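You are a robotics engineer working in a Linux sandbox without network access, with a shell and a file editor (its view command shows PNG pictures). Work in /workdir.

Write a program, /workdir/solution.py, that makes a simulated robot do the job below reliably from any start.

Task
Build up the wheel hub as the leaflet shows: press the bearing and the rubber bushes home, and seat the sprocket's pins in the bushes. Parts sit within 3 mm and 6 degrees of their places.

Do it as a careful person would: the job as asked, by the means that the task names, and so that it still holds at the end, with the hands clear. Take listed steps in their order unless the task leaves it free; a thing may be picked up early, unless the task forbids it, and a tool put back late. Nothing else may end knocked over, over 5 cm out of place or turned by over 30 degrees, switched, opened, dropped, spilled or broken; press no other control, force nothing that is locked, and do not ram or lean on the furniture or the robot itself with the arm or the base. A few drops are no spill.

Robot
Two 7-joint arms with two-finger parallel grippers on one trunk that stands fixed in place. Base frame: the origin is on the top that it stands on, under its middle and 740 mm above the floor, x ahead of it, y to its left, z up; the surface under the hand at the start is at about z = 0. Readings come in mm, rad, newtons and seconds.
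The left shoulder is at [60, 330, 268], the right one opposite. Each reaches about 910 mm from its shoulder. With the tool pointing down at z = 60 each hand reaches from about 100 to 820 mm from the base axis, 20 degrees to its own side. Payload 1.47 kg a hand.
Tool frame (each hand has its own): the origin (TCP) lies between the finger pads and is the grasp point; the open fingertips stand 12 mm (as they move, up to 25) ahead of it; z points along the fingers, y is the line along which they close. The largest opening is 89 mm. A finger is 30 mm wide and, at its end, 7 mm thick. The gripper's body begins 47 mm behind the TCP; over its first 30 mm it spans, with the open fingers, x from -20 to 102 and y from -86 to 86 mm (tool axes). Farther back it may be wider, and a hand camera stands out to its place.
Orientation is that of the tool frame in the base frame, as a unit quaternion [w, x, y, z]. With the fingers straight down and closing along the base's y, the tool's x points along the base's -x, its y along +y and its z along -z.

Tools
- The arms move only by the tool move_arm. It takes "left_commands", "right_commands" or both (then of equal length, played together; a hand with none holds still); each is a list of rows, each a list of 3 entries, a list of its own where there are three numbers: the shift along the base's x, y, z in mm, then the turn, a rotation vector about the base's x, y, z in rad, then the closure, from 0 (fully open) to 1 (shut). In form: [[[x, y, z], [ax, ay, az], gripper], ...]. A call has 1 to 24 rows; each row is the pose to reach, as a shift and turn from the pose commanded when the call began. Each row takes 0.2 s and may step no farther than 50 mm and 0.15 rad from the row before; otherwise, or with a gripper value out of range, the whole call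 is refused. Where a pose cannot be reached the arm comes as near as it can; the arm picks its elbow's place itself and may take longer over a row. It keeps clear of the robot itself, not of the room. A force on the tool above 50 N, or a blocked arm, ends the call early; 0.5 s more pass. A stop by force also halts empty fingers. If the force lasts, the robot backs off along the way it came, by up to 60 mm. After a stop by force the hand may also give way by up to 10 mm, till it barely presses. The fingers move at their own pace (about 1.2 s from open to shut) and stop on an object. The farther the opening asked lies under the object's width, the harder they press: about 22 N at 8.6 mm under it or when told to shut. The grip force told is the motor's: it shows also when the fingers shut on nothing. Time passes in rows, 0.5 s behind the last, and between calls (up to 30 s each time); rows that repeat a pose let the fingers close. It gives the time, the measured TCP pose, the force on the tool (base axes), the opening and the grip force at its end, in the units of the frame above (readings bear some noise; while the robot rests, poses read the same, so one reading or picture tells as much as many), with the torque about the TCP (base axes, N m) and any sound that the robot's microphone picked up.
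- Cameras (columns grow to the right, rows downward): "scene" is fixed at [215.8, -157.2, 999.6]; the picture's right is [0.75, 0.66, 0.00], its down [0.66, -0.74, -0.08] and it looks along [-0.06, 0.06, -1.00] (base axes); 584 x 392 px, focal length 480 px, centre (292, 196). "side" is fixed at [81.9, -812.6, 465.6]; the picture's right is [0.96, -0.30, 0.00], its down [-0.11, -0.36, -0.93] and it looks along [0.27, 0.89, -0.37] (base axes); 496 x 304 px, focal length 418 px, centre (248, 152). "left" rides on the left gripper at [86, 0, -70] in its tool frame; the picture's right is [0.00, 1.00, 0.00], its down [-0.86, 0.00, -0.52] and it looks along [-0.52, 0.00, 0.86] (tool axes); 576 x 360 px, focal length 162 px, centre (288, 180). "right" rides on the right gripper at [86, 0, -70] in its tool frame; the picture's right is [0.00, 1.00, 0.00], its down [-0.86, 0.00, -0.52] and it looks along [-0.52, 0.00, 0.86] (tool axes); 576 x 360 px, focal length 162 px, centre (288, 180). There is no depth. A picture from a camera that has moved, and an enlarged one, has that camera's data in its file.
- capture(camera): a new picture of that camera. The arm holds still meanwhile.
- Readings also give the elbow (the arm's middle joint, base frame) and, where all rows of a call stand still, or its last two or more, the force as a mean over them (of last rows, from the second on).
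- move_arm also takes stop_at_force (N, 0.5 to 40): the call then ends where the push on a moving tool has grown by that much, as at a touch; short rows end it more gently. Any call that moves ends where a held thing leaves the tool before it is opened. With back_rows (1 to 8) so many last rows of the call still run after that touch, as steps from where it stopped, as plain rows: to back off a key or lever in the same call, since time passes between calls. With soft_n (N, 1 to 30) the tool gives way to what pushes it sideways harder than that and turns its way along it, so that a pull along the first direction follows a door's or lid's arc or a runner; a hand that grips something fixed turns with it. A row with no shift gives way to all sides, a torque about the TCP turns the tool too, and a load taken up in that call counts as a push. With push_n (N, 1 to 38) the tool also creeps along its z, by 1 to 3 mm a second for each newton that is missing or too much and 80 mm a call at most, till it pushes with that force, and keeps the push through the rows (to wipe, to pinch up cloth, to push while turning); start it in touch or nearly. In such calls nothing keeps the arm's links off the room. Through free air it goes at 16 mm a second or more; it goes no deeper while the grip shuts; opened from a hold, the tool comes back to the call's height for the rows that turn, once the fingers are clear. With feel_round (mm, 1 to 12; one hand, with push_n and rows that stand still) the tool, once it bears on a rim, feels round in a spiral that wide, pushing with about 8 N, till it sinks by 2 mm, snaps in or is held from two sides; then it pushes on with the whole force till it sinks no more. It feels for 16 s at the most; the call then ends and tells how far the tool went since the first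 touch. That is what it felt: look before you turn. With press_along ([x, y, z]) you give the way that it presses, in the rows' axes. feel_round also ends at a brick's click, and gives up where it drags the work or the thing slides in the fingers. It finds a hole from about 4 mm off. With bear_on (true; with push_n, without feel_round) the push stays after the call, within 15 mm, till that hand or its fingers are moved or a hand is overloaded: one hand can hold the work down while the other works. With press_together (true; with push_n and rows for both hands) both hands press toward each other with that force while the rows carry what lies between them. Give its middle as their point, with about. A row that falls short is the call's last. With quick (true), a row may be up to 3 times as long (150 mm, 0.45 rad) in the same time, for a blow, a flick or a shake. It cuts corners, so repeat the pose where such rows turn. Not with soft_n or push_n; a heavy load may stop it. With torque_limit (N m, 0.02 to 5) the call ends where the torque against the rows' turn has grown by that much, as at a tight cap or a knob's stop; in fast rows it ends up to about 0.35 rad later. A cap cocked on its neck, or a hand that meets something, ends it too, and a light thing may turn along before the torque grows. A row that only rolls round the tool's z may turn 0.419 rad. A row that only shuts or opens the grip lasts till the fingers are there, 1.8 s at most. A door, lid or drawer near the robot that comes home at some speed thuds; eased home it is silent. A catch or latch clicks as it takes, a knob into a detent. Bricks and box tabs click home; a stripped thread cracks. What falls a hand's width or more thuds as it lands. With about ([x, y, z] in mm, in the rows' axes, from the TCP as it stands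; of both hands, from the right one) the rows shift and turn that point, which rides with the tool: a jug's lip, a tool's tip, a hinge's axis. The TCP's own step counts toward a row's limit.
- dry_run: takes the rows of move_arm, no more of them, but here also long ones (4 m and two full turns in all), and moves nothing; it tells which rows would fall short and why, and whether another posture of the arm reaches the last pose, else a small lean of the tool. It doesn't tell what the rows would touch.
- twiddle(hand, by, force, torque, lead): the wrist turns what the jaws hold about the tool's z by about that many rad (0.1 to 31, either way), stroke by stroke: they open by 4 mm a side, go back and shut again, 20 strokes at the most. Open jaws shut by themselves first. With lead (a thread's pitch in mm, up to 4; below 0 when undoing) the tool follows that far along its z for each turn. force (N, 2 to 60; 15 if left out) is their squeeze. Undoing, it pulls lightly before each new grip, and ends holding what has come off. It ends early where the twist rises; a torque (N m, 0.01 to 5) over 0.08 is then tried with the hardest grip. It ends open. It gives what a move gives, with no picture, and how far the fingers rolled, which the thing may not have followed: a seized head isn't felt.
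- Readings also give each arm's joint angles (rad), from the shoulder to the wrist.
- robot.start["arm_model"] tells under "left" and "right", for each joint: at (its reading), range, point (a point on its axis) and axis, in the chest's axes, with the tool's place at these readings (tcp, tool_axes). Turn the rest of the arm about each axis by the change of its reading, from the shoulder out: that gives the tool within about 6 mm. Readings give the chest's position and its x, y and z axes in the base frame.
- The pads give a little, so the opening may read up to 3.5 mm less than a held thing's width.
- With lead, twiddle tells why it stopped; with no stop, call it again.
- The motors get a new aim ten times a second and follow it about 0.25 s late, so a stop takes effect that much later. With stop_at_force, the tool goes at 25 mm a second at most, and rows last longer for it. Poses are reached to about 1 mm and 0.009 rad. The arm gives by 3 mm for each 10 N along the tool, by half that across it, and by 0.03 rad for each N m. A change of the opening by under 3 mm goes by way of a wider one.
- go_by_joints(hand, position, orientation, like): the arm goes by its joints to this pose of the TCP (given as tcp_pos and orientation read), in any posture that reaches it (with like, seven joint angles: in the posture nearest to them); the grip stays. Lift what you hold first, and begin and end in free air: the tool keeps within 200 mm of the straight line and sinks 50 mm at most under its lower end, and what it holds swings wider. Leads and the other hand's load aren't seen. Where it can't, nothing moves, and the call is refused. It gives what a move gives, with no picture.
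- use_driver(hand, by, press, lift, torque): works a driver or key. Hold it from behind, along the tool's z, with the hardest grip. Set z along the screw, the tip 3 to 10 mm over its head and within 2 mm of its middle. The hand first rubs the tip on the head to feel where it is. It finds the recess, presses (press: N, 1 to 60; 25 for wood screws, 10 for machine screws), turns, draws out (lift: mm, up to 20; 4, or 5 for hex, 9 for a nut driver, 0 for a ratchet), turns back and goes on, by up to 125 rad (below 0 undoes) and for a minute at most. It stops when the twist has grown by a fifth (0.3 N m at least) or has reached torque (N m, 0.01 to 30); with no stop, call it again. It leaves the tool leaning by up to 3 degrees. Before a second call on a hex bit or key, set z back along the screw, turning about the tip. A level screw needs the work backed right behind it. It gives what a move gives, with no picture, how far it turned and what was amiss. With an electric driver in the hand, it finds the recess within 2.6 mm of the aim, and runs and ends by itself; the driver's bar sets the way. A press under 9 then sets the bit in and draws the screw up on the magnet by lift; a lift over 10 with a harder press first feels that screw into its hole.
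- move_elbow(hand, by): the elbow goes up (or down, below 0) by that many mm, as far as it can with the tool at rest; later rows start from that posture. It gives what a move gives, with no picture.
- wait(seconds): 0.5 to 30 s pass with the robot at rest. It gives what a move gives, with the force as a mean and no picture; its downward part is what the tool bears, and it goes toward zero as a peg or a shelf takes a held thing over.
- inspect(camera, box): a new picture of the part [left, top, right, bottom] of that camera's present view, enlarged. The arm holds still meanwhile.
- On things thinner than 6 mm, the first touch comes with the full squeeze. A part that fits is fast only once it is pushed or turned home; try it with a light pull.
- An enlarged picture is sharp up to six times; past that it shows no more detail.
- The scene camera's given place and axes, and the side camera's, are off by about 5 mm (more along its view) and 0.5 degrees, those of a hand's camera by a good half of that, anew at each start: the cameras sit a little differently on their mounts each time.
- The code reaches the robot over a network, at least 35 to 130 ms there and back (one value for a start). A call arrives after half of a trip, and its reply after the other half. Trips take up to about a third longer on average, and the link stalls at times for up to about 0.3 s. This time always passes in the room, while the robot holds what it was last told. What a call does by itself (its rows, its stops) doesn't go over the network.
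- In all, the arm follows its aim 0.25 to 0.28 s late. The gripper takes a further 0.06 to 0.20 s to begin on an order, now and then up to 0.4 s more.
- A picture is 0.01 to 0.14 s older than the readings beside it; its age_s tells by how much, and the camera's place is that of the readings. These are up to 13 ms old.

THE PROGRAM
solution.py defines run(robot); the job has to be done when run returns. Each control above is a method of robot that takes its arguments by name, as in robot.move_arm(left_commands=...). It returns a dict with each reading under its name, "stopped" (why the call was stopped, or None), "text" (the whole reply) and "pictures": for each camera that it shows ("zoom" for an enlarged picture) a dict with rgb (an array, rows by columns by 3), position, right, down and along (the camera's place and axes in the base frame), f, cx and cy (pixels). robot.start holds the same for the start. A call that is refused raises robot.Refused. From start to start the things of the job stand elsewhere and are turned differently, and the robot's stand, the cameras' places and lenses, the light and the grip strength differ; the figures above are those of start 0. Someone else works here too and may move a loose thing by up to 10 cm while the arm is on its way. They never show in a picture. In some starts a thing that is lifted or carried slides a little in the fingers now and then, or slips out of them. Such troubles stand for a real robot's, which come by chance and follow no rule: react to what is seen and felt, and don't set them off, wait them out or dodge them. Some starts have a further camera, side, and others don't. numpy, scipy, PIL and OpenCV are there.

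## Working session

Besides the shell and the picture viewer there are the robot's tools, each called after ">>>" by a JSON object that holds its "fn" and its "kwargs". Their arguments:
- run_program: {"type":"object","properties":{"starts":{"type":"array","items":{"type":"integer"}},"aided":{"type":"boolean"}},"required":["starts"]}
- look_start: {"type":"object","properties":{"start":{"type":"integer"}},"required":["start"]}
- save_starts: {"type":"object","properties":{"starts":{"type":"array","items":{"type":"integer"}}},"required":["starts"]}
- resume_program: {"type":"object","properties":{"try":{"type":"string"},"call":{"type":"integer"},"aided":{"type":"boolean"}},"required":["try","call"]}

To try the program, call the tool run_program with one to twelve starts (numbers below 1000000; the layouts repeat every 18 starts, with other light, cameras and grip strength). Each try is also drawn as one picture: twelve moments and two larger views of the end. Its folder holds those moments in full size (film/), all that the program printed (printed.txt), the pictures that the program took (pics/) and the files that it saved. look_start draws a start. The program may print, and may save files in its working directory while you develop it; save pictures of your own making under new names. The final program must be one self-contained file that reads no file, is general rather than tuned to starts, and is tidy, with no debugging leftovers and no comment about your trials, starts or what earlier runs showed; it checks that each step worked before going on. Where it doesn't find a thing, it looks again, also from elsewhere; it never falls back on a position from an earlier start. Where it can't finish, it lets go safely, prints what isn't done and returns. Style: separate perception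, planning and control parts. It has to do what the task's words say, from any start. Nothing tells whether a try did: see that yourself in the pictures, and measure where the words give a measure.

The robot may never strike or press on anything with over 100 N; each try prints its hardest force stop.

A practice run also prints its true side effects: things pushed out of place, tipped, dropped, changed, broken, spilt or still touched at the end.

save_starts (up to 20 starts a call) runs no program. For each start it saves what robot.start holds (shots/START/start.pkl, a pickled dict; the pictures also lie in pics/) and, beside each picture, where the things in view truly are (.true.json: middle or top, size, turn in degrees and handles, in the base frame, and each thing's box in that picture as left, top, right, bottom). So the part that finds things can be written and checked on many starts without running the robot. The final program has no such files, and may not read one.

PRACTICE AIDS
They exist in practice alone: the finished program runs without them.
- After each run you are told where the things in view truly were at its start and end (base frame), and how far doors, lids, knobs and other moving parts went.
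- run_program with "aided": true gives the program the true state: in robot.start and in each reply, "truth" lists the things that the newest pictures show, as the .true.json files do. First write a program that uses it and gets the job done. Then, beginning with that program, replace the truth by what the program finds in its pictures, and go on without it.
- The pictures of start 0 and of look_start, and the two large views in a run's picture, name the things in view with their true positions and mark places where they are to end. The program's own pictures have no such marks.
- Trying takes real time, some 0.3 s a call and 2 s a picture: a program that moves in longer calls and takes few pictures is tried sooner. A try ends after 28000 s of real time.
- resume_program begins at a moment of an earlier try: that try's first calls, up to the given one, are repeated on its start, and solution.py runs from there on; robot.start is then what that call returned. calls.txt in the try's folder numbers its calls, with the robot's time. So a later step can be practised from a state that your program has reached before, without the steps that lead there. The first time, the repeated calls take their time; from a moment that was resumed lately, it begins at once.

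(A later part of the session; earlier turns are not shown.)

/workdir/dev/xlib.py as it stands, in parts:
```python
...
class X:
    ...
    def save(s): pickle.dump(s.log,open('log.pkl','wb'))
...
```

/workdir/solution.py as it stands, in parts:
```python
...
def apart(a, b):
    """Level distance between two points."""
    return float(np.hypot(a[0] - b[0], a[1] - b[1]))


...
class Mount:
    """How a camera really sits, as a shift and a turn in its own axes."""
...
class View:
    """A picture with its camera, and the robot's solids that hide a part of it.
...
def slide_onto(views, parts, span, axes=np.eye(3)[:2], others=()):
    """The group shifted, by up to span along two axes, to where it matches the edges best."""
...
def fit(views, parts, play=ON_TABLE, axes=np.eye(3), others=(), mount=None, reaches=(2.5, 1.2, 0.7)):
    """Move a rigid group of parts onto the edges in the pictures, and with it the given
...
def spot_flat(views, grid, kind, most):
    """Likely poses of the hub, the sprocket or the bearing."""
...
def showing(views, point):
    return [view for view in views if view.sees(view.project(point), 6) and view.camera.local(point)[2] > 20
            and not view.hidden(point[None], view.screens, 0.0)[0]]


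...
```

View /workdir/tmp/ends.png

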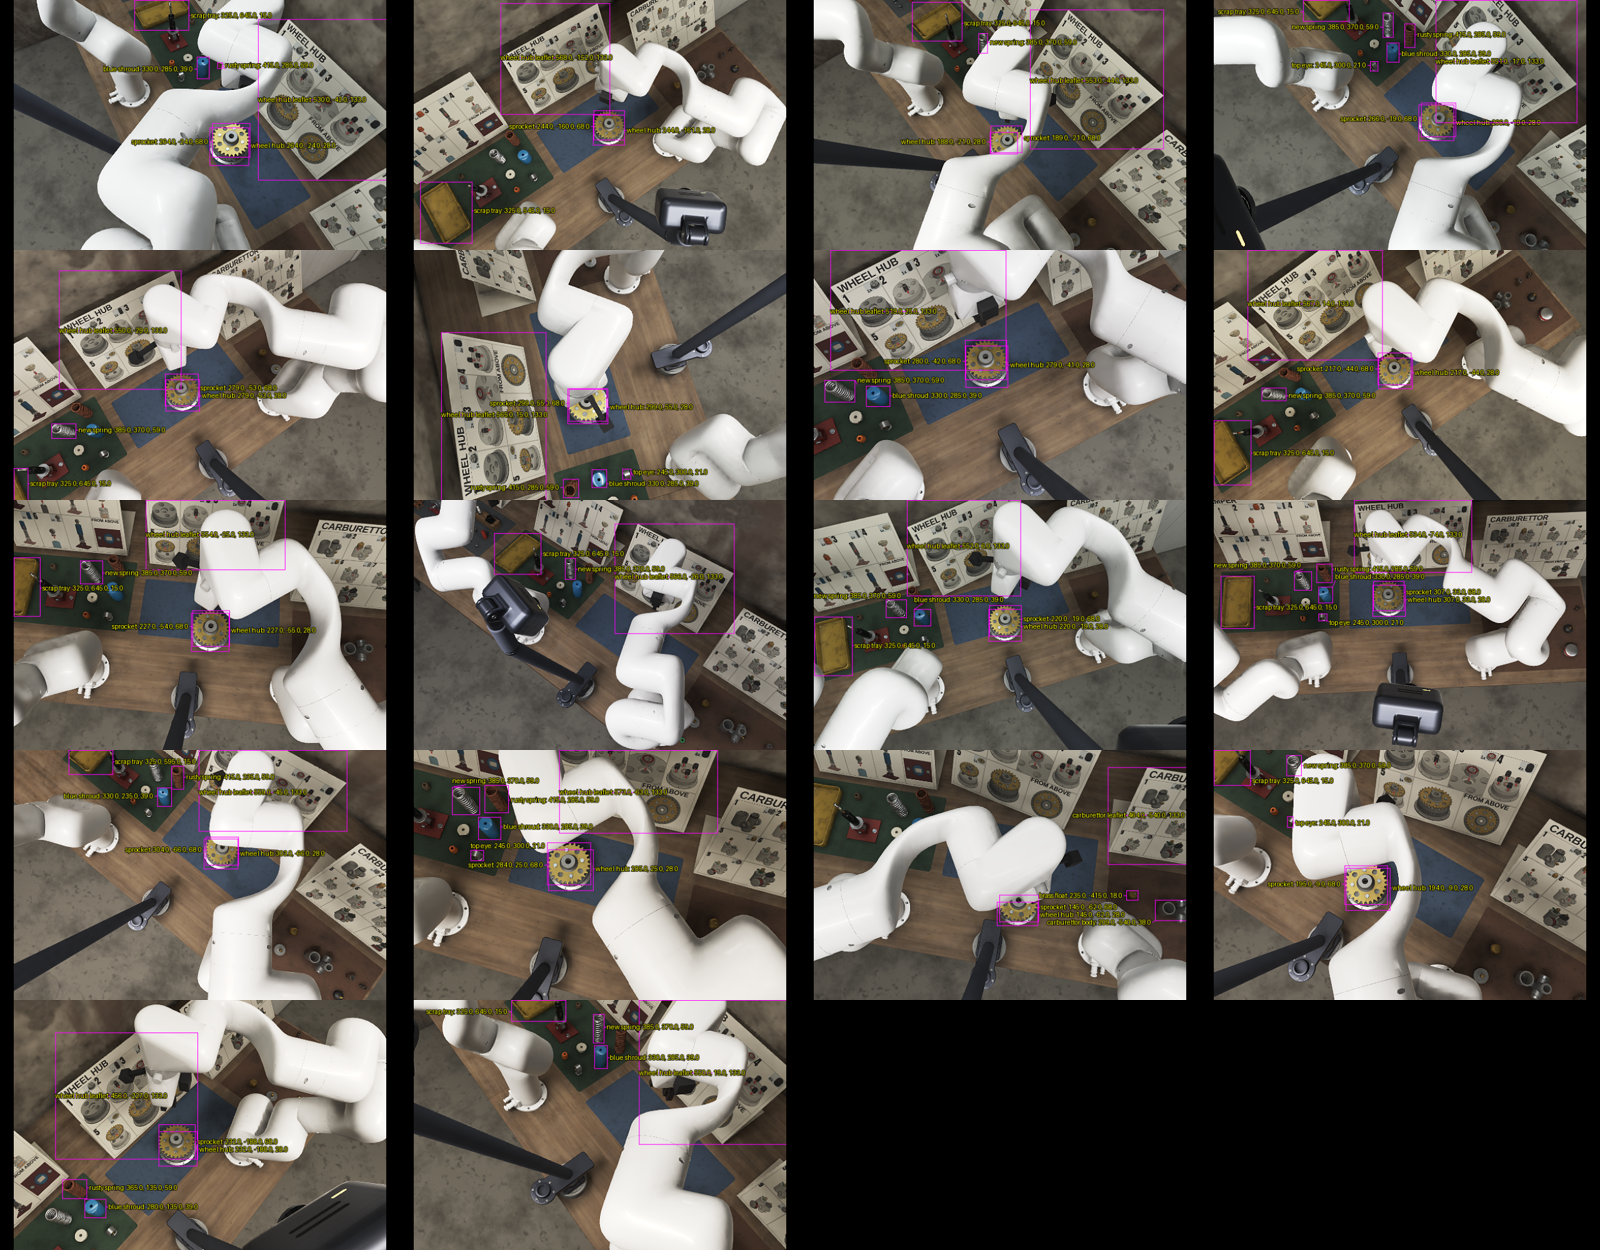

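>>> {"fn": "run_program", "kwargs": {"starts": [5004,17011,40322,77783,120964,254615,333336,480247,591558,702869,814180,925491]}}

```text
start 5004: the program ran to its end; ended at 425 s after 283 calls; force stops 0; side effects: none; picture: runs/025_start5004/film.png
truly, at the start (base frame, mm): wheel hub middle [279.0, -41.0, 28.0], turned 176.0 degrees; spacer tube middle [108.0, -96.0, 17.0], turned -124.0 degrees; sprocket middle [313.0, -244.0, 21.0], turned 10.0 degrees; wheel bearing middle [271.0, 196.0, 5.0], turned 150.0 degrees; rubber bush middle [245.0, 66.0, 11.0], turned 102.0 degrees; rubber bush middle [162.0, 37.0, 11.0], turned 110.0 degrees; rubber bush middle [155.0, -25.0, 11.0], turned 102.0 degrees; rubber bush middle [101.0, 85.0, 11.0], turned -36.0 degrees; wheel hub leaflet middle [519.0, 25.0, 133.0], turned -84.0 degrees; rusty spring middle [415.0, 285.0, 59.0], turned -90.0 degrees; blue shroud middle [330.0, 285.0, 39.0], turned -90.0 degrees; new spring middle [385.0, 370.0, 59.0], turned -90.0 degrees; brass float middle [235.0, -415.0, 18.0], turned -90.0 degrees; top eye middle [245.0, 300.0, 21.0], turned -90.0 degrees; carburettor leaflet middle [464.0, -540.0, 133.0], turned -90.0 degrees; spring guide middle [310.0, 370.0, 9.0], turned -90.0 degrees
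truly, at the end (base frame, mm): wheel hub middle [279.0, -42.0, 28.0], turned 176.0 degrees; spacer tube middle [279.0, -42.0, 29.0], turned -134.0 degrees; sprocket middle [280.0, -42.0, 68.0], turned -4.0 degrees; wheel bearing middle [279.0, -42.0, 51.0], turned 152.0 degrees; rubber bush middle [308.0, -17.0, 51.0], turned 111.0 degrees; rubber bush middle [254.0, -13.0, 51.0], turned 102.0 degrees; rubber bush middle [251.0, -67.0, 51.0], turned 97.0 degrees; rubber bush middle [304.0, -70.0, 51.0], turned -32.0 degrees; wheel hub leaflet middle [519.0, 25.0, 133.0], turned -84.0 degrees; scrap tray middle [325.0, 645.0, 15.0], turned -90.0 degrees; new spring middle [385.0, 370.0, 59.0], turned -90.0 degrees; blue shroud middle [330.0, 285.0, 39.0], turned -90.0 degrees
Setback: the bush isn't where it was
The hub is built up.

start 17011: the program ran to its end; ended at 602 s after 341 calls; force stops 0; side effects: none; picture: runs/025_start17011/film.png
truly, at the start (base frame, mm): wheel hub middle [217.0, -44.0, 28.0], turned 0.0 degrees; spacer tube middle [329.0, -105.0, 17.0], turned -128.0 degrees; sprocket middle [283.0, -230.0, 21.0], turned 26.0 degrees; wheel bearing middle [182.0, 162.0, 5.0], turned -153.0 degrees; rubber bush middle [113.0, 64.0, 11.0], turned 150.0 degrees; rubber bush middle [388.0, 98.0, 11.0], turned -42.0 degrees; rubber bush middle [400.0, 32.0, 11.0], turned -41.0 degrees; rubber bush middle [316.0, 36.0, 11.0], turned 123.0 degrees; wheel hub leaflet middle [567.0, 14.0, 133.0], turned -84.0 degrees; carburettor leaflet middle [464.0, -540.0, 133.0], turned -90.0 degrees; rusty spring middle [415.0, 285.0, 59.0], turned -90.0 degrees; blue shroud middle [330.0, 285.0, 39.0], turned -90.0 degrees; brass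 float middle [235.0, -415.0, 18.0], turned -90.0 degrees; new spring middle [385.0, 370.0, 59.0], turned -90.0 degrees; top eye middle [245.0, 300.0, 21.0], turned -90.0 degrees; carburettor body middle [209.0, -540.0, 38.0], turned -90.0 degrees
truly, at the end (base frame, mm): wheel hub middle [217.0, -44.0, 28.0], turned 0.0 degrees; spacer tube middle [216.0, -44.0, 29.0], turned -143.0 degrees; sprocket middle [217.0, -44.0, 68.0], turned 179.0 degrees; wheel bearing middle [217.0, -44.0, 51.0], turned -150.0 degrees; rubber bush middle [243.0, -71.0, 51.0], turned 149.0 degrees; rubber bush middle [244.0, -17.0, 51.0], turned -47.0 degrees; rubber bush middle [190.0, -17.0, 51.0], turned 21.0 degrees; rubber bush middle [190.0, -71.0, 51.0], turned 125.0 degrees; scrap tray middle [325.0, 645.0, 15.0], turned -90.0 degrees; wheel hub leaflet middle [567.0, 14.0, 133.0], turned -84.0 degrees; new spring middle [385.0, 370.0, 59.0], turned -90.0 degrees
Setback: the tube slipped out of the right hand
Setback: the sprocket slipped out of the right hand
Setback: the sprocket slipped out of the right hand
The hub is built up.

start 40322: the program ran to its end; ended at 503 s after 315 calls; force stops 0; side effects: none; picture: runs/025_start40322/film.png
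truly, at the start (base frame, mm): wheel hub middle [227.0, -54.0, 28.0], turned -115.0 degrees; spacer tube middle [107.0, 179.0, 17.0], turned 160.0 degrees; sprocket middle [198.0, -255.0, 21.0], turned 65.0 degrees; wheel bearing middle [307.0, 121.0, 5.0], turned 61.0 degrees; rubber bush middle [246.0, 240.0, 11.0], turned 87.0 degrees; rubber bush middle [235.0, 145.0, 11.0], turned 73.0 degrees; rubber bush middle [297.0, 68.0, 11.0], turned -31.0 degrees; rubber bush middle [238.0, 82.0, 11.0], turned -75.0 degrees; rusty spring middle [415.0, 285.0, 59.0], turned -90.0 degrees; wheel hub leaflet middle [554.0, -24.0, 133.0], turned -92.0 degrees; blue shroud middle [330.0, 285.0, 39.0], turned -90.0 degrees; new spring middle [385.0, 370.0, 59.0], turned -90.0 degrees; top eye middle [245.0, 300.0, 21.0], turned -90.0 degrees; spring guide middle [310.0, 370.0, 9.0], turned -90.0 degrees; brass float middle [235.0, -415.0, 18.0], turned -90.0 degrees; new bump stop middle [245.0, 380.0, 10.0], turned -90.0 degrees
truly, at the end (base frame, mm): wheel hub middle [227.0, -54.0, 28.0], turned -115.0 degrees; spacer tube middle [228.0, -54.0, 29.0], turned 177.0 degrees; sprocket middle [227.0, -55.0, 68.0], turned 66.0 degrees; wheel bearing middle [227.0, -54.0, 51.0], turned 61.0 degrees; rubber bush middle [192.0, -68.0, 51.0], turned 86.0 degrees; rubber bush middle [241.0, -90.0, 51.0], turned 70.0 degrees; rubber bush middle [214.0, -19.0, 51.0], turned -25.0 degrees; rubber bush middle [263.0, -41.0, 51.0], turned -67.0 degrees; wheel hub leaflet middle [554.0, -24.0, 133.0], turned -92.0 degrees; scrap tray middle [325.0, 645.0, 15.0], turned -90.0 degrees; new spring middle [385.0, 370.0, 59.0], turned -90.0 degrees
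Setback: the bush isn't where it was
Setback: neither hand can take the bush
The hub is built up.

start 77783: the program ran to its end; ended at 412 s after 259 calls; force stops 0; side effects: none; picture: runs/025_start77783/film.png
truly, at the start (base frame, mm): wheel hub middle [307.0, 32.0, 28.0], turned 25.0 degrees; spacer tube middle [423.0, 165.0, 17.0], turned -90.0 degrees; sprocket middle [309.0, -203.0, 21.0], turned 75.0 degrees; wheel bearing middle [148.0, -87.0, 5.0], turned -114.0 degrees; rubber bush middle [100.0, 21.0, 11.0], turned 24.0 degrees; rubber bush middle [151.0, -25.0, 11.0], turned -3.0 degrees; rubber bush middle [126.0, -143.0, 11.0], turned -60.0 degrees; rubber bush middle [396.0, 217.0, 11.0], turned 125.0 degrees; carburettor leaflet middle [464.0, -540.0, 133.0], turned -90.0 degrees; wheel hub leaflet middle [534.0, -74.0, 133.0], turned -89.0 degrees; rusty spring middle [415.0, 285.0, 59.0], turned -90.0 degrees; blue shroud middle [330.0, 285.0, 39.0], turned -90.0 degrees; brass float middle [235.0, -415.0, 18.0], turned -90.0 degrees; new spring middle [385.0, 370.0, 59.0], turned -90.0 degrees; top eye middle [245.0, 300.0, 21.0], turned -90.0 degrees; carburettor body middle [209.0, -540.0, 38.0], turned -90.0 degrees
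truly, at the end (base frame, mm): wheel hub middle [307.0, 32.0, 28.0], turned 25.0 degrees; spacer tube middle [307.0, 32.0, 29.0], turned -109.0 degrees; sprocket middle [308.0, 32.0, 68.0], turned 115.0 degrees; wheel bearing middle [307.0, 32.0, 51.0], turned -118.0 degrees; rubber bush middle [343.0, 20.0, 51.0], turned 29.0 degrees; rubber bush middle [320.0, 68.0, 51.0], turned 1.0 degrees; rubber bush middle [272.0, 45.0, 51.0], turned -59.0 degrees; rubber bush middle [295.0, -3.0, 51.0], turned 124.0 degrees; wheel hub leaflet middle [534.0, -74.0, 133.0], turned -89.0 degrees; blue shroud middle [330.0, 285.0, 39.0], turned -90.0 degrees; rusty spring middle [415.0, 285.0, 59.0], turned -90.0 degrees; scrap tray middle [325.0, 645.0, 15.0], turned -90.0 degrees; top eye middle [245.0, 300.0, 21.0], turned -90.0 degrees; new spring middle [385.0, 370.0, 59.0], turned -90.0 degrees
Setback: the bush isn't where it was
The hub is built up.

start 120964: the program ran to its end; ended at 411 s after 268 calls; force stops 0; side effects: none; picture: runs/025_start120964/film.png
truly, at the start (base frame, mm): wheel hub middle [221.0, -19.0, 28.0], turned 172.0 degrees; spacer tube middle [262.0, 156.0, 17.0], turned 92.0 degrees; sprocket middle [212.0, -285.0, 21.0], turned -81.0 degrees; wheel bearing middle [192.0, 126.0, 5.0], turned 19.0 degrees; rubber bush middle [248.0, 206.0, 11.0], turned -110.0 degrees; rubber bush middle [228.0, -147.0, 11.0], turned -45.0 degrees; rubber bush middle [138.0, 160.0, 11.0], turned -96.0 degrees; rubber bush middle [349.0, -4.0, 11.0], turned 26.0 degrees; rusty spring middle [415.0, 285.0, 59.0], turned -90.0 degrees; blue shroud middle [330.0, 285.0, 39.0], turned -90.0 degrees; wheel hub leaflet middle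 [552.0, 6.0, 133.0], turned -78.0 degrees; new spring middle [385.0, 370.0, 59.0], turned -90.0 degrees; top eye middle [245.0, 300.0, 21.0], turned -90.0 degrees; spring guide middle [310.0, 370.0, 9.0], turned -90.0 degrees; new bump stop middle [245.0, 380.0, 10.0], turned -90.0 degrees; brass float middle [235.0, -415.0, 18.0], turned -90.0 degrees
truly, at the end (base frame, mm): wheel hub middle [221.0, -19.0, 28.0], turned 173.0 degrees; spacer tube middle [221.0, -19.0, 29.0], turned 98.0 degrees; sprocket middle [221.0, -19.0, 68.0], turned -97.0 degrees; wheel bearing middle [221.0, -19.0, 51.0], turned 14.0 degrees; rubber bush middle [190.0, -42.0, 51.0], turned -116.0 degrees; rubber bush middle [197.0, 11.0, 51.0], turned -52.0 degrees; rubber bush middle [244.0, -49.0, 51.0], turned -97.0 degrees; rubber bush middle [251.0, 4.0, 51.0], turned 19.0 degrees; wheel hub leaflet middle [552.0, 6.0, 133.0], turned -78.0 degrees; scrap tray middle [325.0, 645.0, 15.0], turned -90.0 degrees; blue shroud middle [330.0, 285.0, 39.0], turned -90.0 degrees; new spring middle [385.0, 370.0, 59.0], turned -90.0 degrees
Setback: the bush isn't where it was
The hub is built up.

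start 254615: the program ran to its end; ended at 353 s after 241 calls; force stops 0; side effects: none; picture: runs/025_start254615/film.png
truly, at the start (base frame, mm): wheel hub middle [307.0, 33.0, 28.0], turned 25.0 degrees; spacer tube middle [423.0, 165.0, 17.0], turned -90.0 degrees; sprocket middle [309.0, -203.0, 21.0], turned 75.0 degrees; wheel bearing middle [149.0, -87.0, 5.0], turned -114.0 degrees; rubber bush middle [100.0, 21.0, 11.0], turned 24.0 degrees; rubber bush middle [151.0, -25.0, 11.0], turned -3.0 degrees; rubber bush middle [126.0, -143.0, 11.0], turned -60.0 degrees; rubber bush middle [396.0, 218.0, 11.0], turned 125.0 degrees; wheel hub leaflet middle [534.0, -74.0, 133.0], turned -89.0 degrees; rusty spring middle [415.0, 285.0, 59.0], turned -90.0 degrees; blue shroud middle [330.0, 285.0, 39.0], turned -90.0 degrees; new spring middle [385.0, 370.0, 59.0], turned -90.0 degrees; carburettor leaflet middle [464.0, -540.0, 133.0], turned -90.0 degrees; brass float middle [235.0, -415.0, 18.0], turned -90.0 degrees; top eye middle [245.0, 300.0, 21.0], turned -90.0 degrees; spring guide middle [310.0, 370.0, 9.0], turned -90.0 degrees
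truly, at the end (base frame, mm): wheel hub middle [307.0, 33.0, 28.0], turned 25.0 degrees; spacer tube middle [307.0, 33.0, 29.0], turned -91.0 degrees; sprocket middle [308.0, 33.0, 68.0], turned 115.0 degrees; wheel bearing middle [307.0, 33.0, 51.0], turned -119.0 degrees; rubber bush middle [295.0, -3.0, 51.0], turned 21.0 degrees; rubber bush middle [343.0, 20.0, 51.0], turned -3.0 degrees; rubber bush middle [320.0, 68.0, 51.0], turned -63.0 degrees; rubber bush middle [272.0, 45.0, 51.0], turned 127.0 degrees; wheel hub leaflet middle [534.0, -74.0, 133.0], turned -89.0 degrees; blue shroud middle [330.0, 285.0, 39.0], turned -90.0 degrees; rusty spring middle [415.0, 285.0, 59.0], turned -90.0 degrees; top eye middle [245.0, 300.0, 21.0], turned -90.0 degrees; scrap tray middle [325.0, 645.0, 15.0], turned -90.0 degrees; new spring middle [385.0, 370.0, 59.0], turned -90.0 degrees
The hub is built up.

start 333336: the program ran to its end; ended at 442 s after 271 calls; force stops 0; side effects: none; picture: runs/025_start333336/film.png
truly, at the start (base frame, mm): wheel hub middle [264.0, -24.0, 28.0], turned -93.0 degrees; spacer tube middle [186.0, -170.0, 17.0], turned 123.0 degrees; sprocket middle [301.0, -218.0, 21.0], turned -38.0 degrees; wheel bearing middle [143.0, -70.0, 5.0], turned 151.0 degrees; rubber bush middle [105.0, 12.0, 11.0], turned 49.0 degrees; rubber bush middle [276.0, 176.0, 11.0], turned -2.0 degrees; rubber bush middle [366.0, 138.0, 11.0], turned 89.0 degrees; rubber bush middle [359.0, 17.0, 11.0], turned -88.0 degrees; rusty spring middle [415.0, 285.0, 59.0], turned -90.0 degrees; blue shroud middle [330.0, 285.0, 39.0], turned -90.0 degrees; wheel hub leaflet middle [530.0, -42.0, 133.0], turned -85.0 degrees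; new spring middle [385.0, 370.0, 59.0], turned -90.0 degrees; top eye middle [245.0, 300.0, 21.0], turned -90.0 degrees; spring guide middle [310.0, 370.0, 9.0], turned -90.0 degrees; new bump stop middle [245.0, 380.0, 10.0], turned -90.0 degrees; damper leaflet middle [584.0, 485.0, 133.0], turned -90.0 degrees
truly, at the end (base frame, mm): wheel hub middle [264.0, -24.0, 28.0], turned -93.0 degrees; spacer tube middle [264.0, -24.0, 29.0], turned 116.0 degrees; sprocket middle [264.0, -24.0, 68.0], turned -3.0 degrees; wheel bearing middle [264.0, -24.0, 51.0], turned 151.0 degrees; rubber bush middle [292.0, 1.0, 51.0], turned 50.0 degrees; rubber bush middle [238.0, 4.0, 51.0], turned 2.0 degrees; rubber bush middle [236.0, -50.0, 51.0], turned 93.0 degrees; rubber bush middle [290.0, -52.0, 51.0], turned -82.0 degrees; wheel hub leaflet middle [530.0, -42.0, 133.0], turned -85.0 degrees; scrap tray middle [325.0, 645.0, 15.0], turned -90.0 degrees; blue shroud middle [330.0, 285.0, 39.0], turned -90.0 degrees; new spring middle [385.0, 370.0, 59.0], turned -90.0 degrees; rusty spring middle [415.0, 285.0, 59.0], turned -90.0 degrees
Setback: the sprocket slipped out of the right hand
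The hub is built up.

start 480247: the program ran to its end; ended at 346 s after 242 calls; force stops 0; side effects: none; picture: runs/025_start480247/film.png
truly, at the start (base frame, mm): wheel hub middle [285.0, 25.0, 28.0], turned -19.0 degrees; spacer tube middle [79.0, 19.0, 17.0], turned 21.0 degrees; sprocket middle [242.0, -276.0, 21.0], turned 9.0 degrees; wheel bearing middle [284.0, 184.0, 5.0], turned 126.0 degrees; rubber bush middle [285.0, -120.0, 11.0], turned 142.0 degrees; rubber bush middle [184.0, -126.0, 11.0], turned -106.0 degrees; rubber bush middle [168.0, 37.0, 11.0], turned -78.0 degrees; rubber bush middle [82.0, 143.0, 11.0], turned 50.0 degrees; wheel hub leaflet middle [573.0, -63.0, 133.0], turned -88.0 degrees; rusty spring middle [415.0, 285.0, 59.0], turned -90.0 degrees; carburettor leaflet middle [464.0, -540.0, 133.0], turned -90.0 degrees; blue shroud middle [330.0, 285.0, 39.0], turned -90.0 degrees; brass float middle [235.0, -415.0, 18.0], turned -90.0 degrees; float chamber lid middle [150.0, -415.0, 17.0], turned -90.0 degrees; top eye middle [245.0, 300.0, 21.0], turned -90.0 degrees; new spring middle [385.0, 370.0, 59.0], turned -90.0 degrees
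truly, at the end (base frame, mm): wheel hub middle [285.0, 25.0, 28.0], turned -19.0 degrees; spacer tube middle [285.0, 24.0, 29.0], turned 25.0 degrees; sprocket middle [285.0, 25.0, 68.0], turned -20.0 degrees; wheel bearing middle [285.0, 25.0, 51.0], turned 121.0 degrees; rubber bush middle [268.0, 59.0, 51.0], turned 144.0 degrees; rubber bush middle [251.0, 8.0, 51.0], turned -110.0 degrees; rubber bush middle [319.0, 41.0, 51.0], turned -58.0 degrees; rubber bush middle [301.0, -10.0, 51.0], turned 46.0 degrees; wheel hub leaflet middle [573.0, -63.0, 133.0], turned -88.0 degrees; blue shroud middle [330.0, 285.0, 39.0], turned -90.0 degrees; rusty spring middle [415.0, 285.0, 59.0], turned -90.0 degrees; top eye middle [245.0, 300.0, 21.0], turned -90.0 degrees; scrap tray middle [325.0, 645.0, 15.0], turned -90.0 degrees; new spring middle [385.0, 370.0, 59.0], turned -90.0 degrees
The hub is built up.

start 591558: the program ran to its end; ended at 489 s after 291 calls; force stops 0; side effects: none; picture: runs/025_start591558/film.png
truly, at the start (base frame, mm): wheel hub middle [303.0, -66.0, 28.0], turned 78.0 degrees; spacer tube middle [137.0, 77.0, 17.0], turned -50.0 degrees; sprocket middle [223.0, -266.0, 21.0], turned 45.0 degrees; wheel bearing middle [136.0, -48.0, 5.0], turned -4.0 degrees; rubber bush middle [130.0, -106.0, 11.0], turned 129.0 degrees; rubber bush middle [286.0, 53.0, 11.0], turned -25.0 degrees; rubber bush middle [263.0, 147.0, 11.0], turned -100.0 degrees; rubber bush middle [197.0, 69.0, 11.0], turned 115.0 degrees; carburettor leaflet middle [464.0, -590.0, 133.0], turned -90.0 degrees; brass float middle [235.0, -465.0, 18.0], turned -90.0 degrees; rusty spring middle [415.0, 235.0, 59.0], turned -90.0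 degrees; wheel hub leaflet middle [559.0, -45.0, 133.0], turned -82.0 degrees; blue shroud middle [330.0, 235.0, 39.0], turned -90.0 degrees; carburettor body middle [209.0, -590.0, 38.0], turned -90.0 degrees; float chamber lid middle [150.0, -465.0, 17.0], turned -90.0 degrees; top eye middle [245.0, 250.0, 21.0], turned -90.0 degrees
truly, at the end (base frame, mm): wheel hub middle [303.0, -66.0, 28.0], turned 78.0 degrees; spacer tube middle [303.0, -66.0, 29.0], turned -35.0 degrees; sprocket middle [303.0, -65.0, 68.0], turned 78.0 degrees; wheel bearing middle [303.0, -66.0, 51.0], turned 0.0 degrees; rubber bush middle [271.0, -87.0, 51.0], turned 128.0 degrees; rubber bush middle [283.0, -34.0, 51.0], turned -23.0 degrees; rubber bush middle [324.0, -98.0, 51.0], turned -96.0 degrees; rubber bush middle [335.0, -45.0, 51.0], turned 117.0 degrees; wheel hub leaflet middle [559.0, -45.0, 133.0], turned -82.0 degrees; scrap tray middle [325.0, 595.0, 15.0], turned -90.0 degrees; blue shroud middle [330.0, 235.0, 39.0], turned -90.0 degrees; rusty spring middle [415.0, 235.0, 59.0], turned -90.0 degrees
Setback: the fingers didn't close on the bearing
The hub is built up.

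start 702869: the program ran to its end; ended at 406 s after 284 calls; force stops 0; side effects: none; picture: runs/025_start702869/film.png
truly, at the start (base frame, mm): wheel hub middle [307.0, 33.0, 28.0], turned 25.0 degrees; spacer tube middle [423.0, 165.0, 17.0], turned -90.0 degrees; sprocket middle [309.0, -203.0, 21.0], turned 75.0 degrees; wheel bearing middle [149.0, -87.0, 5.0], turned -114.0 degrees; rubber bush middle [100.0, 21.0, 11.0], turned 24.0 degrees; rubber bush middle [151.0, -25.0, 11.0], turned -3.0 degrees; rubber bush middle [126.0, -143.0, 11.0], turned -60.0 degrees; rubber bush middle [396.0, 218.0, 11.0], turned 125.0 degrees; wheel hub leaflet middle [534.0, -74.0, 133.0], turned -89.0 degrees; rusty spring middle [415.0, 285.0, 59.0], turned -90.0 degrees; blue shroud middle [330.0, 285.0, 39.0], turned -90.0 degrees; top eye middle [245.0, 300.0, 21.0], turned -90.0 degrees; new spring middle [385.0, 370.0, 59.0], turned -90.0 degrees; brass float middle [235.0, -415.0, 18.0], turned -90.0 degrees; spring guide middle [310.0, 370.0, 9.0], turned -90.0 degrees; float chamber lid middle [150.0, -415.0, 17.0], turned -90.0 degrees
truly, at the end (base frame, mm): wheel hub middle [307.0, 33.0, 28.0], turned 25.0 degrees; spacer tube middle [307.0, 33.0, 29.0], turned -110.0 degrees; sprocket middle [307.0, 33.0, 68.0], turned 115.0 degrees; wheel bearing middle [307.0, 33.0, 51.0], turned -116.0 degrees; rubber bush middle [272.0, 45.0, 51.0], turned 21.0 degrees; rubber bush middle [295.0, -3.0, 51.0], turned -2.0 degrees; rubber bush middle [343.0, 20.0, 51.0], turned -64.0 degrees; rubber bush middle [320.0, 68.0, 51.0], turned 130.0 degrees; wheel hub leaflet middle [534.0, -74.0, 133.0], turned -89.0 degrees; blue shroud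 middle [330.0, 285.0, 39.0], turned -90.0 degrees; rusty spring middle [415.0, 285.0, 59.0], turned -90.0 degrees; top eye middle [245.0, 300.0, 21.0], turned -90.0 degrees; scrap tray middle [325.0, 645.0, 15.0], turned -90.0 degrees; new spring middle [385.0, 370.0, 59.0], turned -90.0 degrees
Setback: the hub wasn't found
The hub is built up.

start 814180: the program ran to its end; ended at 538 s after 352 calls; force stops 0; side effects: none; picture: runs/025_start814180/film.png
truly, at the start (base frame, mm): wheel hub middle [221.0, -19.0, 28.0], turned 172.0 degrees; spacer tube middle [262.0, 156.0, 17.0], turned 92.0 degrees; sprocket middle [212.0, -285.0, 21.0], turned -81.0 degrees; wheel bearing middle [192.0, 126.0, 5.0], turned 19.0 degrees; rubber bush middle [248.0, 206.0, 11.0], turned -110.0 degrees; rubber bush middle [228.0, -147.0, 11.0], turned -45.0 degrees; rubber bush middle [138.0, 160.0, 11.0], turned -96.0 degrees; rubber bush middle [349.0, -4.0, 11.0], turned 26.0 degrees; rusty spring middle [415.0, 285.0, 59.0], turned -90.0 degrees; blue shroud middle [330.0, 285.0, 39.0], turned -90.0 degrees; wheel hub leaflet middle [552.0, 6.0, 133.0], turned -78.0 degrees; new spring middle [385.0, 370.0, 59.0], turned -90.0 degrees; top eye middle [245.0, 300.0, 21.0], turned -90.0 degrees; spring guide middle [310.0, 370.0, 9.0], turned -90.0 degrees; carburettor leaflet middle [464.0, -540.0, 133.0], turned -90.0 degrees; brass float middle [235.0, -415.0, 18.0], turned -90.0 degrees
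truly, at the end (base frame, mm): wheel hub middle [220.0, -18.0, 28.0], turned 173.0 degrees; spacer tube middle [220.0, -18.0, 29.0], turned 94.0 degrees; sprocket middle [220.0, -19.0, 68.0], turned -98.0 degrees; wheel bearing middle [220.0, -18.0, 51.0], turned -46.0 degrees; rubber bush middle [190.0, -42.0, 51.0], turned -139.0 degrees; rubber bush middle [197.0, 12.0, 51.0], turned -21.0 degrees; rubber bush middle [244.0, -49.0, 51.0], turned -82.0 degrees; rubber bush middle [251.0, 5.0, 51.0], turned 20.0 degrees; wheel hub leaflet middle [552.0, 6.0, 133.0], turned -78.0 degrees; scrap tray middle [325.0, 645.0, 15.0], turned -90.0 degrees; new spring middle [385.0, 370.0, 59.0], turned -90.0 degrees; blue shroud middle [330.0, 285.0, 39.0], turned -90.0 degrees
Setback: the bearing didn't go in
Setback: the bush isn't where it was
The hub is built up.

start 925491: the program ran to its end; ended at 409 s after 262 calls; force stops 0; side effects: none; picture: runs/025_start925491/film.png
truly, at the start (base frame, mm): wheel hub middle [304.0, -90.0, 28.0], turned -67.0 degrees; spacer tube middle [211.0, 57.0, 17.0], turned 176.0 degrees; sprocket middle [227.0, -279.0, 21.0], turned 125.0 degrees; wheel bearing middle [262.0, 110.0, 5.0], turned 76.0 degrees; rubber bush middle [133.0, 80.0, 11.0], turned 66.0 degrees; rubber bush middle [175.0, -48.0, 11.0], turned 63.0 degrees; rubber bush middle [94.0, 233.0, 11.0], turned -139.0 degrees; rubber bush middle [393.0, 147.0, 11.0], turned 98.0 degrees; rusty spring middle [415.0, 285.0, 59.0], turned -90.0 degrees; blue shroud middle [330.0, 285.0, 39.0], turned -90.0 degrees; wheel hub leaflet middle [566.0, -26.0, 133.0], turned -88.0 degrees; new spring middle [385.0, 370.0, 59.0], turned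 -90.0 degrees; top eye middle [245.0, 300.0, 21.0], turned -90.0 degrees; brass float middle [235.0, -415.0, 18.0], turned -90.0 degrees; carburettor leaflet middle [464.0, -540.0, 133.0], turned -90.0 degrees; spring guide middle [310.0, 370.0, 9.0], turned -90.0 degrees
truly, at the end (base frame, mm): wheel hub middle [304.0, -90.0, 28.0], turned -67.0 degrees; spacer tube middle [303.0, -90.0, 29.0], turned 173.0 degrees; sprocket middle [304.0, -91.0, 68.0], turned -157.0 degrees; wheel bearing middle [304.0, -90.0, 51.0], turned 76.0 degrees; rubber bush middle [339.0, -105.0, 51.0], turned 62.0 degrees; rubber bush middle [290.0, -126.0, 51.0], turned 69.0 degrees; rubber bush middle [318.0, -55.0, 51.0], turned 100.0 degrees; wheel hub leaflet middle [566.0, -26.0, 133.0], turned -88.0 degrees; scrap tray middle [325.0, 645.0, 15.0], turned -90.0 degrees; new spring middle [385.0, 370.0, 59.0], turned -90.0 degrees
Setback: the sprocket isn't where it was
The hub is built up.
```

```bash
cd /workdir; ls runs/025_start925491/pics | tail -24 | tr '\n' ' '; echo; ls runs/025_start702869/pics | head -40 | tr '\n' ' '; python3 - <<'EOF'
from PIL import Image
import glob
def sheet(fs,out,cols,size):
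    rows=-(-len(fs)//cols); W=Image.new('RGB',(size[0]*cols,size[1]*rows))
    for k,f in enumerate(fs): W.paste(Image.open(f).convert('RGB').resize(size),(size[0]*(k%cols),size[1]*(k//cols)))
    W.save(out)
sheet(sorted(glob.glob('runs/025_start925491/pics/*zoom*.png'))[-16:],'tmp/a.png',4,(384,240))
sheet(sorted(glob.glob('runs/025_start702869/pics/*zoom*.png'))[:12],'tmp/b.png',4,(384,240))
EOF
```

```text
254_zoom.json 254_zoom.png 256_zoom.json 256_zoom.png 259_zoom.json 259_zoom.png 262_zoom.json 262_zoom.png 265_zoom.json 265_zoom.png 268_zoom.json 268_zoom.png 270_zoom.json 270_zoom.png 273_zoom.json 273_zoom.png 282_zoom.json 282_zoom.png 284_zoom.json 284_zoom.png 289_zoom.json 289_zoom.png 298_zoom.json 298_zoom.png 
000_left.json 000_left.png 000_right.json 000_right.png 000_scene.json 000_scene.png 000_side.json 000_side.png 007_left.json 007_left.png 008_zoom.json 008_zoom.png 009_right.json 009_right.png 010_zoom.json 010_zoom.png 012_zoom.json 012_zoom.png 013_zoom.json 013_zoom.png 015_zoom.json 015_zoom.png 016_zoom.json 016_zoom.png 022_zoom.json 022_zoom.png 023_zoom.json 023_zoom.png 026_zoom.json 026_zoom.png 027_zoom.json 027_zoom.png 029_zoom.json 029_zoom.png 030_zoom.json 030_zoom.png 036_zoom.json 036_zoom.png 037_zoom.json 037_zoom.png 
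```

View /workdir/tmp/a.png

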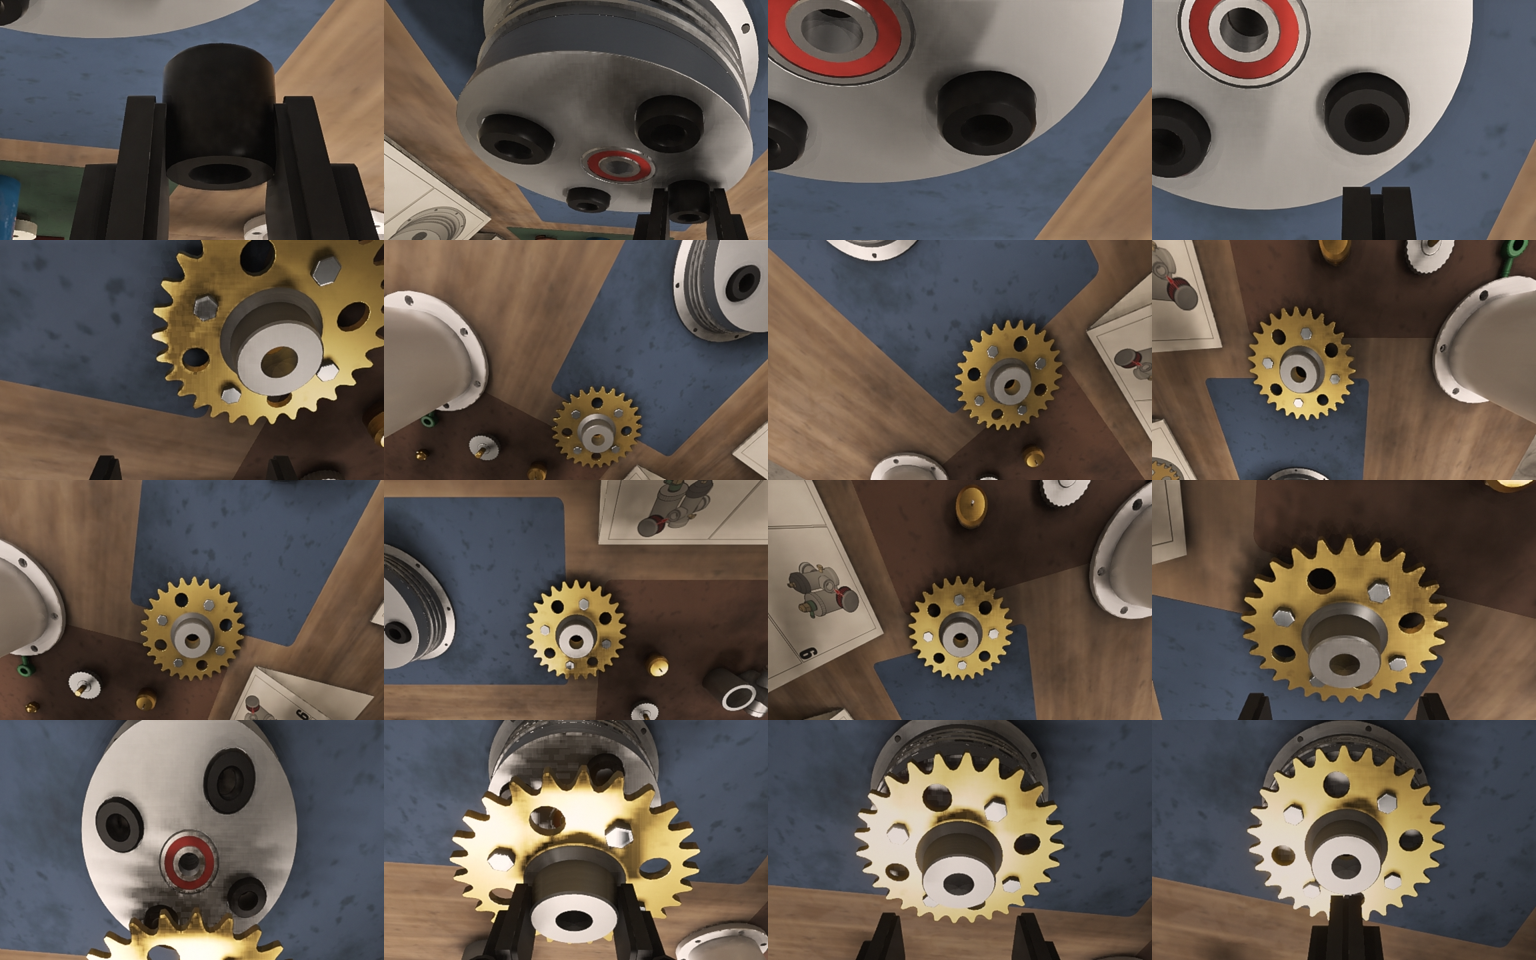

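View /workdir/tmp/b.png

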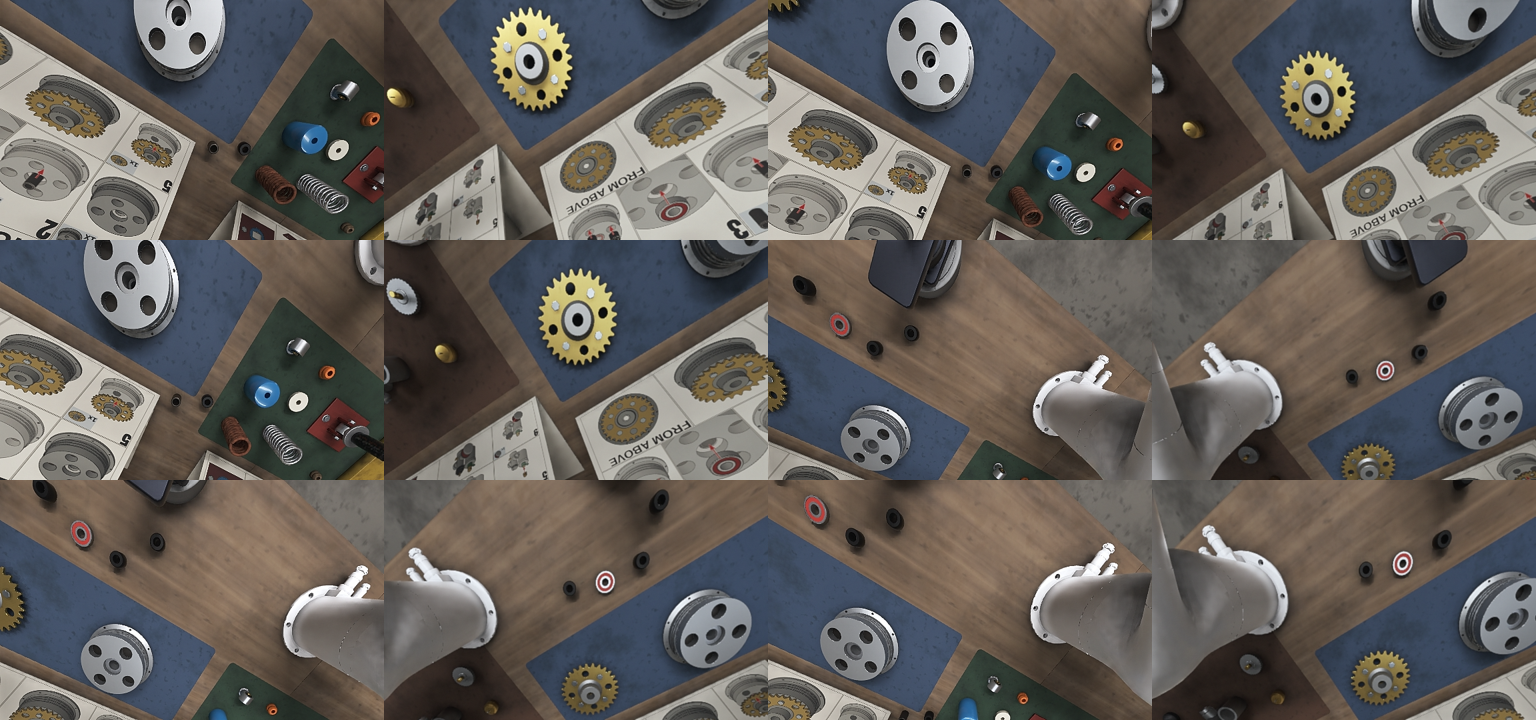

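```bash
cd /workdir; cat runs/025_start702869/pics/008_zoom.json; echo; cat > t_hub1.py <<'EOF'
import sys,glob,json,numpy as np
from PIL import Image
import solution as S
def load(run,n=12,skip=0):
    vs=[]
    for f in sorted(glob.glob(run+'/pics/*zoom.png'))[skip:skip+n]:
        j=json.load(open(f[:-4]+'.json')); j['rgb']=np.array(Image.open(f).convert('RGB'))
        vs.append(S.View(j,S.Mount()))
    return vs
if __name__=='__main__':
  for run in sorted(sum([glob.glob(a) for a in sys.argv[1:]],[])):
    vs=load(run)
    out=[]
    for g in S.spot_flat(vs,S.BENCH,'hub',4):
        v=S.showing(vs,g.p)
        if not v: continue
        p=S.fit(v,S.slide_onto(v,[g],3)); 
        own=[S.fit(w,S.slide_onto(w,[p],5)) for w in (S.showing(vs[0::2],g.p),S.showing(vs[1::2],g.p)) if w]
        out.append(f"({p.p[0]:.0f},{p.p[1]:.0f}) {p.score:.2f} ["+' '.join(f'{o.score:.2f}' for o in own)+']'+(f' d{S.apart(own[0].p,own[1].p):.1f}' if len(own)==2 and not out else ''))
    print(run[5:],' | '.join(out),flush=True)
EOF
python3 t_hub1.py 'runs/025_start702869' 'runs/025_start5004'
```

```text
{"position": [384.7, 101.1, 409.5], "right": [-0.5046, 0.8633, 0.0012], "down": [0.7379, 0.4306, 0.5197], "along": [0.4481, 0.2632, -0.8543], "f": 306.8, "cx": 288.0, "cy": 341.1, "age_s": 0.039}
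025_start5004 (279,-41) 0.62 [0.87 0.94] d5.3 | (321,341) 0.17 [0.17] | (454,176) 0.18 [0.18] | (313,-239) 0.13 [0.13]
025_start702869 (306,35) 0.49 [0.59 0.93] d4.4 | (469,-201) 0.22 [0.23] | (320,344) 0.16 [0.15] | (309,-199) 0.12 [0.12]
```

```bash
cd /workdir; time python3 t_hub1.py 'runs/02[2345]_*' | cut -c1-130
```

```text
022_start114 (304,-63) 0.54 [0.94 0.75] d5.8 | (517,-181) 0.22 [0.28] | (525,287) 0.23 [0.24] | (524,-216) 0.18 [0.19]
022_start115 (284,26) 0.77 [0.83 0.92] d3.1 | (515,-190) 0.31 [0.31] | (317,343) 0.17 [0.16] | (518,-227) 0.19 [0.19]
022_start116 (144,-62) 0.75 [0.93 0.91] d2.4 | (317,339) 0.16 [0.16] | (468,-100) 0.18 [0.24 0.14] | (347,366) 0.15 [0.15]
022_start117 (197,-11) 0.53 [0.92 0.86] d9.3 | (319,344) 0.17 [0.16] | (193,-240) 0.14 [0.13] | (353,368) 0.16 [0.16]
022_start118 (229,-190) 0.87 [0.87] | (478,182) 0.20 [0.20] | (486,221) 0.19 [0.18] | (176,-184) 0.25 [0.25]
022_start119 (275,-43) 0.86 [0.94 0.91] d2.3 | (317,341) 0.19 [0.19] | (504,153) 0.18 [0.18] | (512,171) 0.14 [0.14]
023_start120 (262,-25) 0.59 [0.95 0.92] d6.1 | (480,-170) 0.24 [0.24] | (498,-200) 0.15 [0.15] | (306,-214) 0.11 [0.11]
023_start121 (248,-164) 0.90 [0.90] | (507,-283) 0.28 [0.28] | (519,236) 0.23 [0.24] | (530,274) 0.26 [0.26]
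023_start122 (185,-18) 0.54 [0.95 0.88] d6.7 | (483,-172) 0.25 [0.25] | (310,348) 0.16 [0.16] | (494,-207) 0.14 [0.15]
023_start123 (265,-20) 0.58 [0.92 0.92] d6.7 | (315,345) 0.18 [0.18] | (198,-215) 0.18 [0.18] | (317,302) 0.11 [0.11]
023_start124 (275,-55) 0.55 [0.93 0.91] d7.6 | (488,-148) 0.19 [0.15 0.22] | (315,343) 0.17 [0.16] | (480,126) 0.15 [0.15]
023_start125 (294,55) 0.56 [0.75 0.92] d6.8 | (308,348) 0.18 [0.18] | (522,154) 0.17 [0.17] | (492,-98) 0.15 [0.15 0.20]
024_start126 (276,-42) 0.51 [0.93 0.89] d9.2 | (316,347) 0.16 [0.16] | (457,178) 0.17 [0.17] | (198,-502) 0.19 [0.25]
024_start127 (217,-46) 0.57 [0.91 0.90] d5.6 | (316,345) 0.17 [0.17] | (519,-116) 0.23 [0.16 0.28] | (514,163) 0.14 [0.14]
024_start128 (225,-54) 0.62 [0.93 0.92] d4.5 | (486,-148) 0.22 [0.18 0.23] | (319,343) 0.17 [0.17] | (490,-188) 0.16 [0.16]
024_start129 (302,-91) 0.54 [0.90 0.69] d6.1 | (504,-152) 0.27 [0.17 0.28] | (322,343) 0.17 [0.17] | (487,127) 0.13 [0.13]
024_start130 (221,-20) 0.72 [0.93 0.89] d3.5 | (310,347) 0.17 [0.17] | (529,-168) 0.19 [0.19] | (471,163) 0.13 [0.13]
024_start131 (305,34) 0.85 [0.89 0.94] d2.1 | (470,-201) 0.23 [0.24] | (316,344) 0.18 [0.18] | (309,-200) 0.12 [0.12]
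024_start132 (304,-67) 0.68 [0.76 0.85] d3.1 | (517,-177) 0.25 [0.25] | (524,289) 0.25 [0.25] | (310,306) 0.13 [0.14]
024_start133 (285,24) 0.77 [0.92 0.92] d2.7 | (512,-190) 0.29 [0.29] | (316,344) 0.18 [0.18] | (520,-229) 0.14 [0.17]
024_start134 (146,-65) 0.60 [0.92 0.90] d5.2 | (315,341) 0.17 [0.17] | (350,366) 0.14 [0.15] | (224,-475) 0.14 [0.14]
024_start135 (191,-7) 0.57 [0.94 0.91] d6.6 | (320,340) 0.17 [0.17] | (353,367) 0.16 [0.16] | (190,-244) 0.16 [0.15]
024_start136 (232,-189) 0.77 [0.77] | (480,183) 0.20 [0.20] | (488,221) 0.19 [0.18] | (178,-183) 0.25 [0.25]
024_start137 (272,-41) 0.50 [0.88 0.92] d10.4 | (503,178) 0.15 [0.16] | (316,340) 0.16 [0.16] | (500,156) 0.18 [0.18]
025_start120964 (224,-17) 0.93 [0.95 0.91] d0.4 | (320,343) 0.18 [0.18] | (479,147) 0.14 [0.13] | (481,127) 0.10 [0.10]
025_start17011 (217,-42) 0.64 [0.95 0.91] d4.4 | (314,345) 0.17 [0.17] | (520,-118) 0.21 [0.17 0.27] | (479,162) 0.16 [0.16]
025_start254615 (308,32) 0.73 [0.86 0.95] d3.3 | (475,-199) 0.21 [0.21] | (313,346) 0.17 [0.16] | (309,-198) 0.13 [0.13]
025_start333336 (265,-22) 0.88 [0.93 0.91] d2.1 | (482,-169) 0.17 [0.18] | (319,342) 0.17 [0.16] | (302,-213) 0.13 [0.13]
025_start40322 (228,-56) 0.59 [0.95 0.91] d6.2 | (488,-142) 0.18 [0.13 0.22] | (316,343) 0.17 [0.17] | (484,130) 0.15 [0.16]
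025_start480247 (281,22) 0.66 [0.91 0.93] d4.4 | (513,-190) 0.29 [0.29] | (311,344) 0.18 [0.18] | (310,36) 0.18 [0.17 0.19]
025_start5004 (279,-41) 0.62 [0.87 0.94] d5.3 | (321,341) 0.17 [0.17] | (454,176) 0.18 [0.18] | (313,-239) 0.13 [0.13]
025_start591558 (304,-65) 0.68 [0.91 0.87] d4.7 | (515,-177) 0.24 [0.24] | (534,287) 0.23 [0.22] | (316,302) 0.12 [0.12]
025_start702869 (306,35) 0.49 [0.59 0.93] d4.4 | (469,-201) 0.22 [0.23] | (320,344) 0.16 [0.15] | (309,-199) 0.12 [0.12]
025_start77783 (309,30) 0.64 [0.90 0.91] d8.6 | (472,-198) 0.24 [0.24] | (310,-196) 0.13 [0.13] | (313,341) 0.15 [0.16]
025_start814180 (222,-20) 0.85 [0.91 0.93] d1.7 | (312,345) 0.16 [0.16] | (534,-169) 0.15 [0.15] | (476,144) 0.16 [0.16]
025_start925491 (304,-94) 0.47 [0.92 0.64] d10.8 | (508,-156) 0.22 [0.08 0.25] | (310,347) 0.17 [0.17] | (520,-192) 0.16 [0.17]
real	1m4.936s
user	1m5.900s
sys	0m1.222s
```

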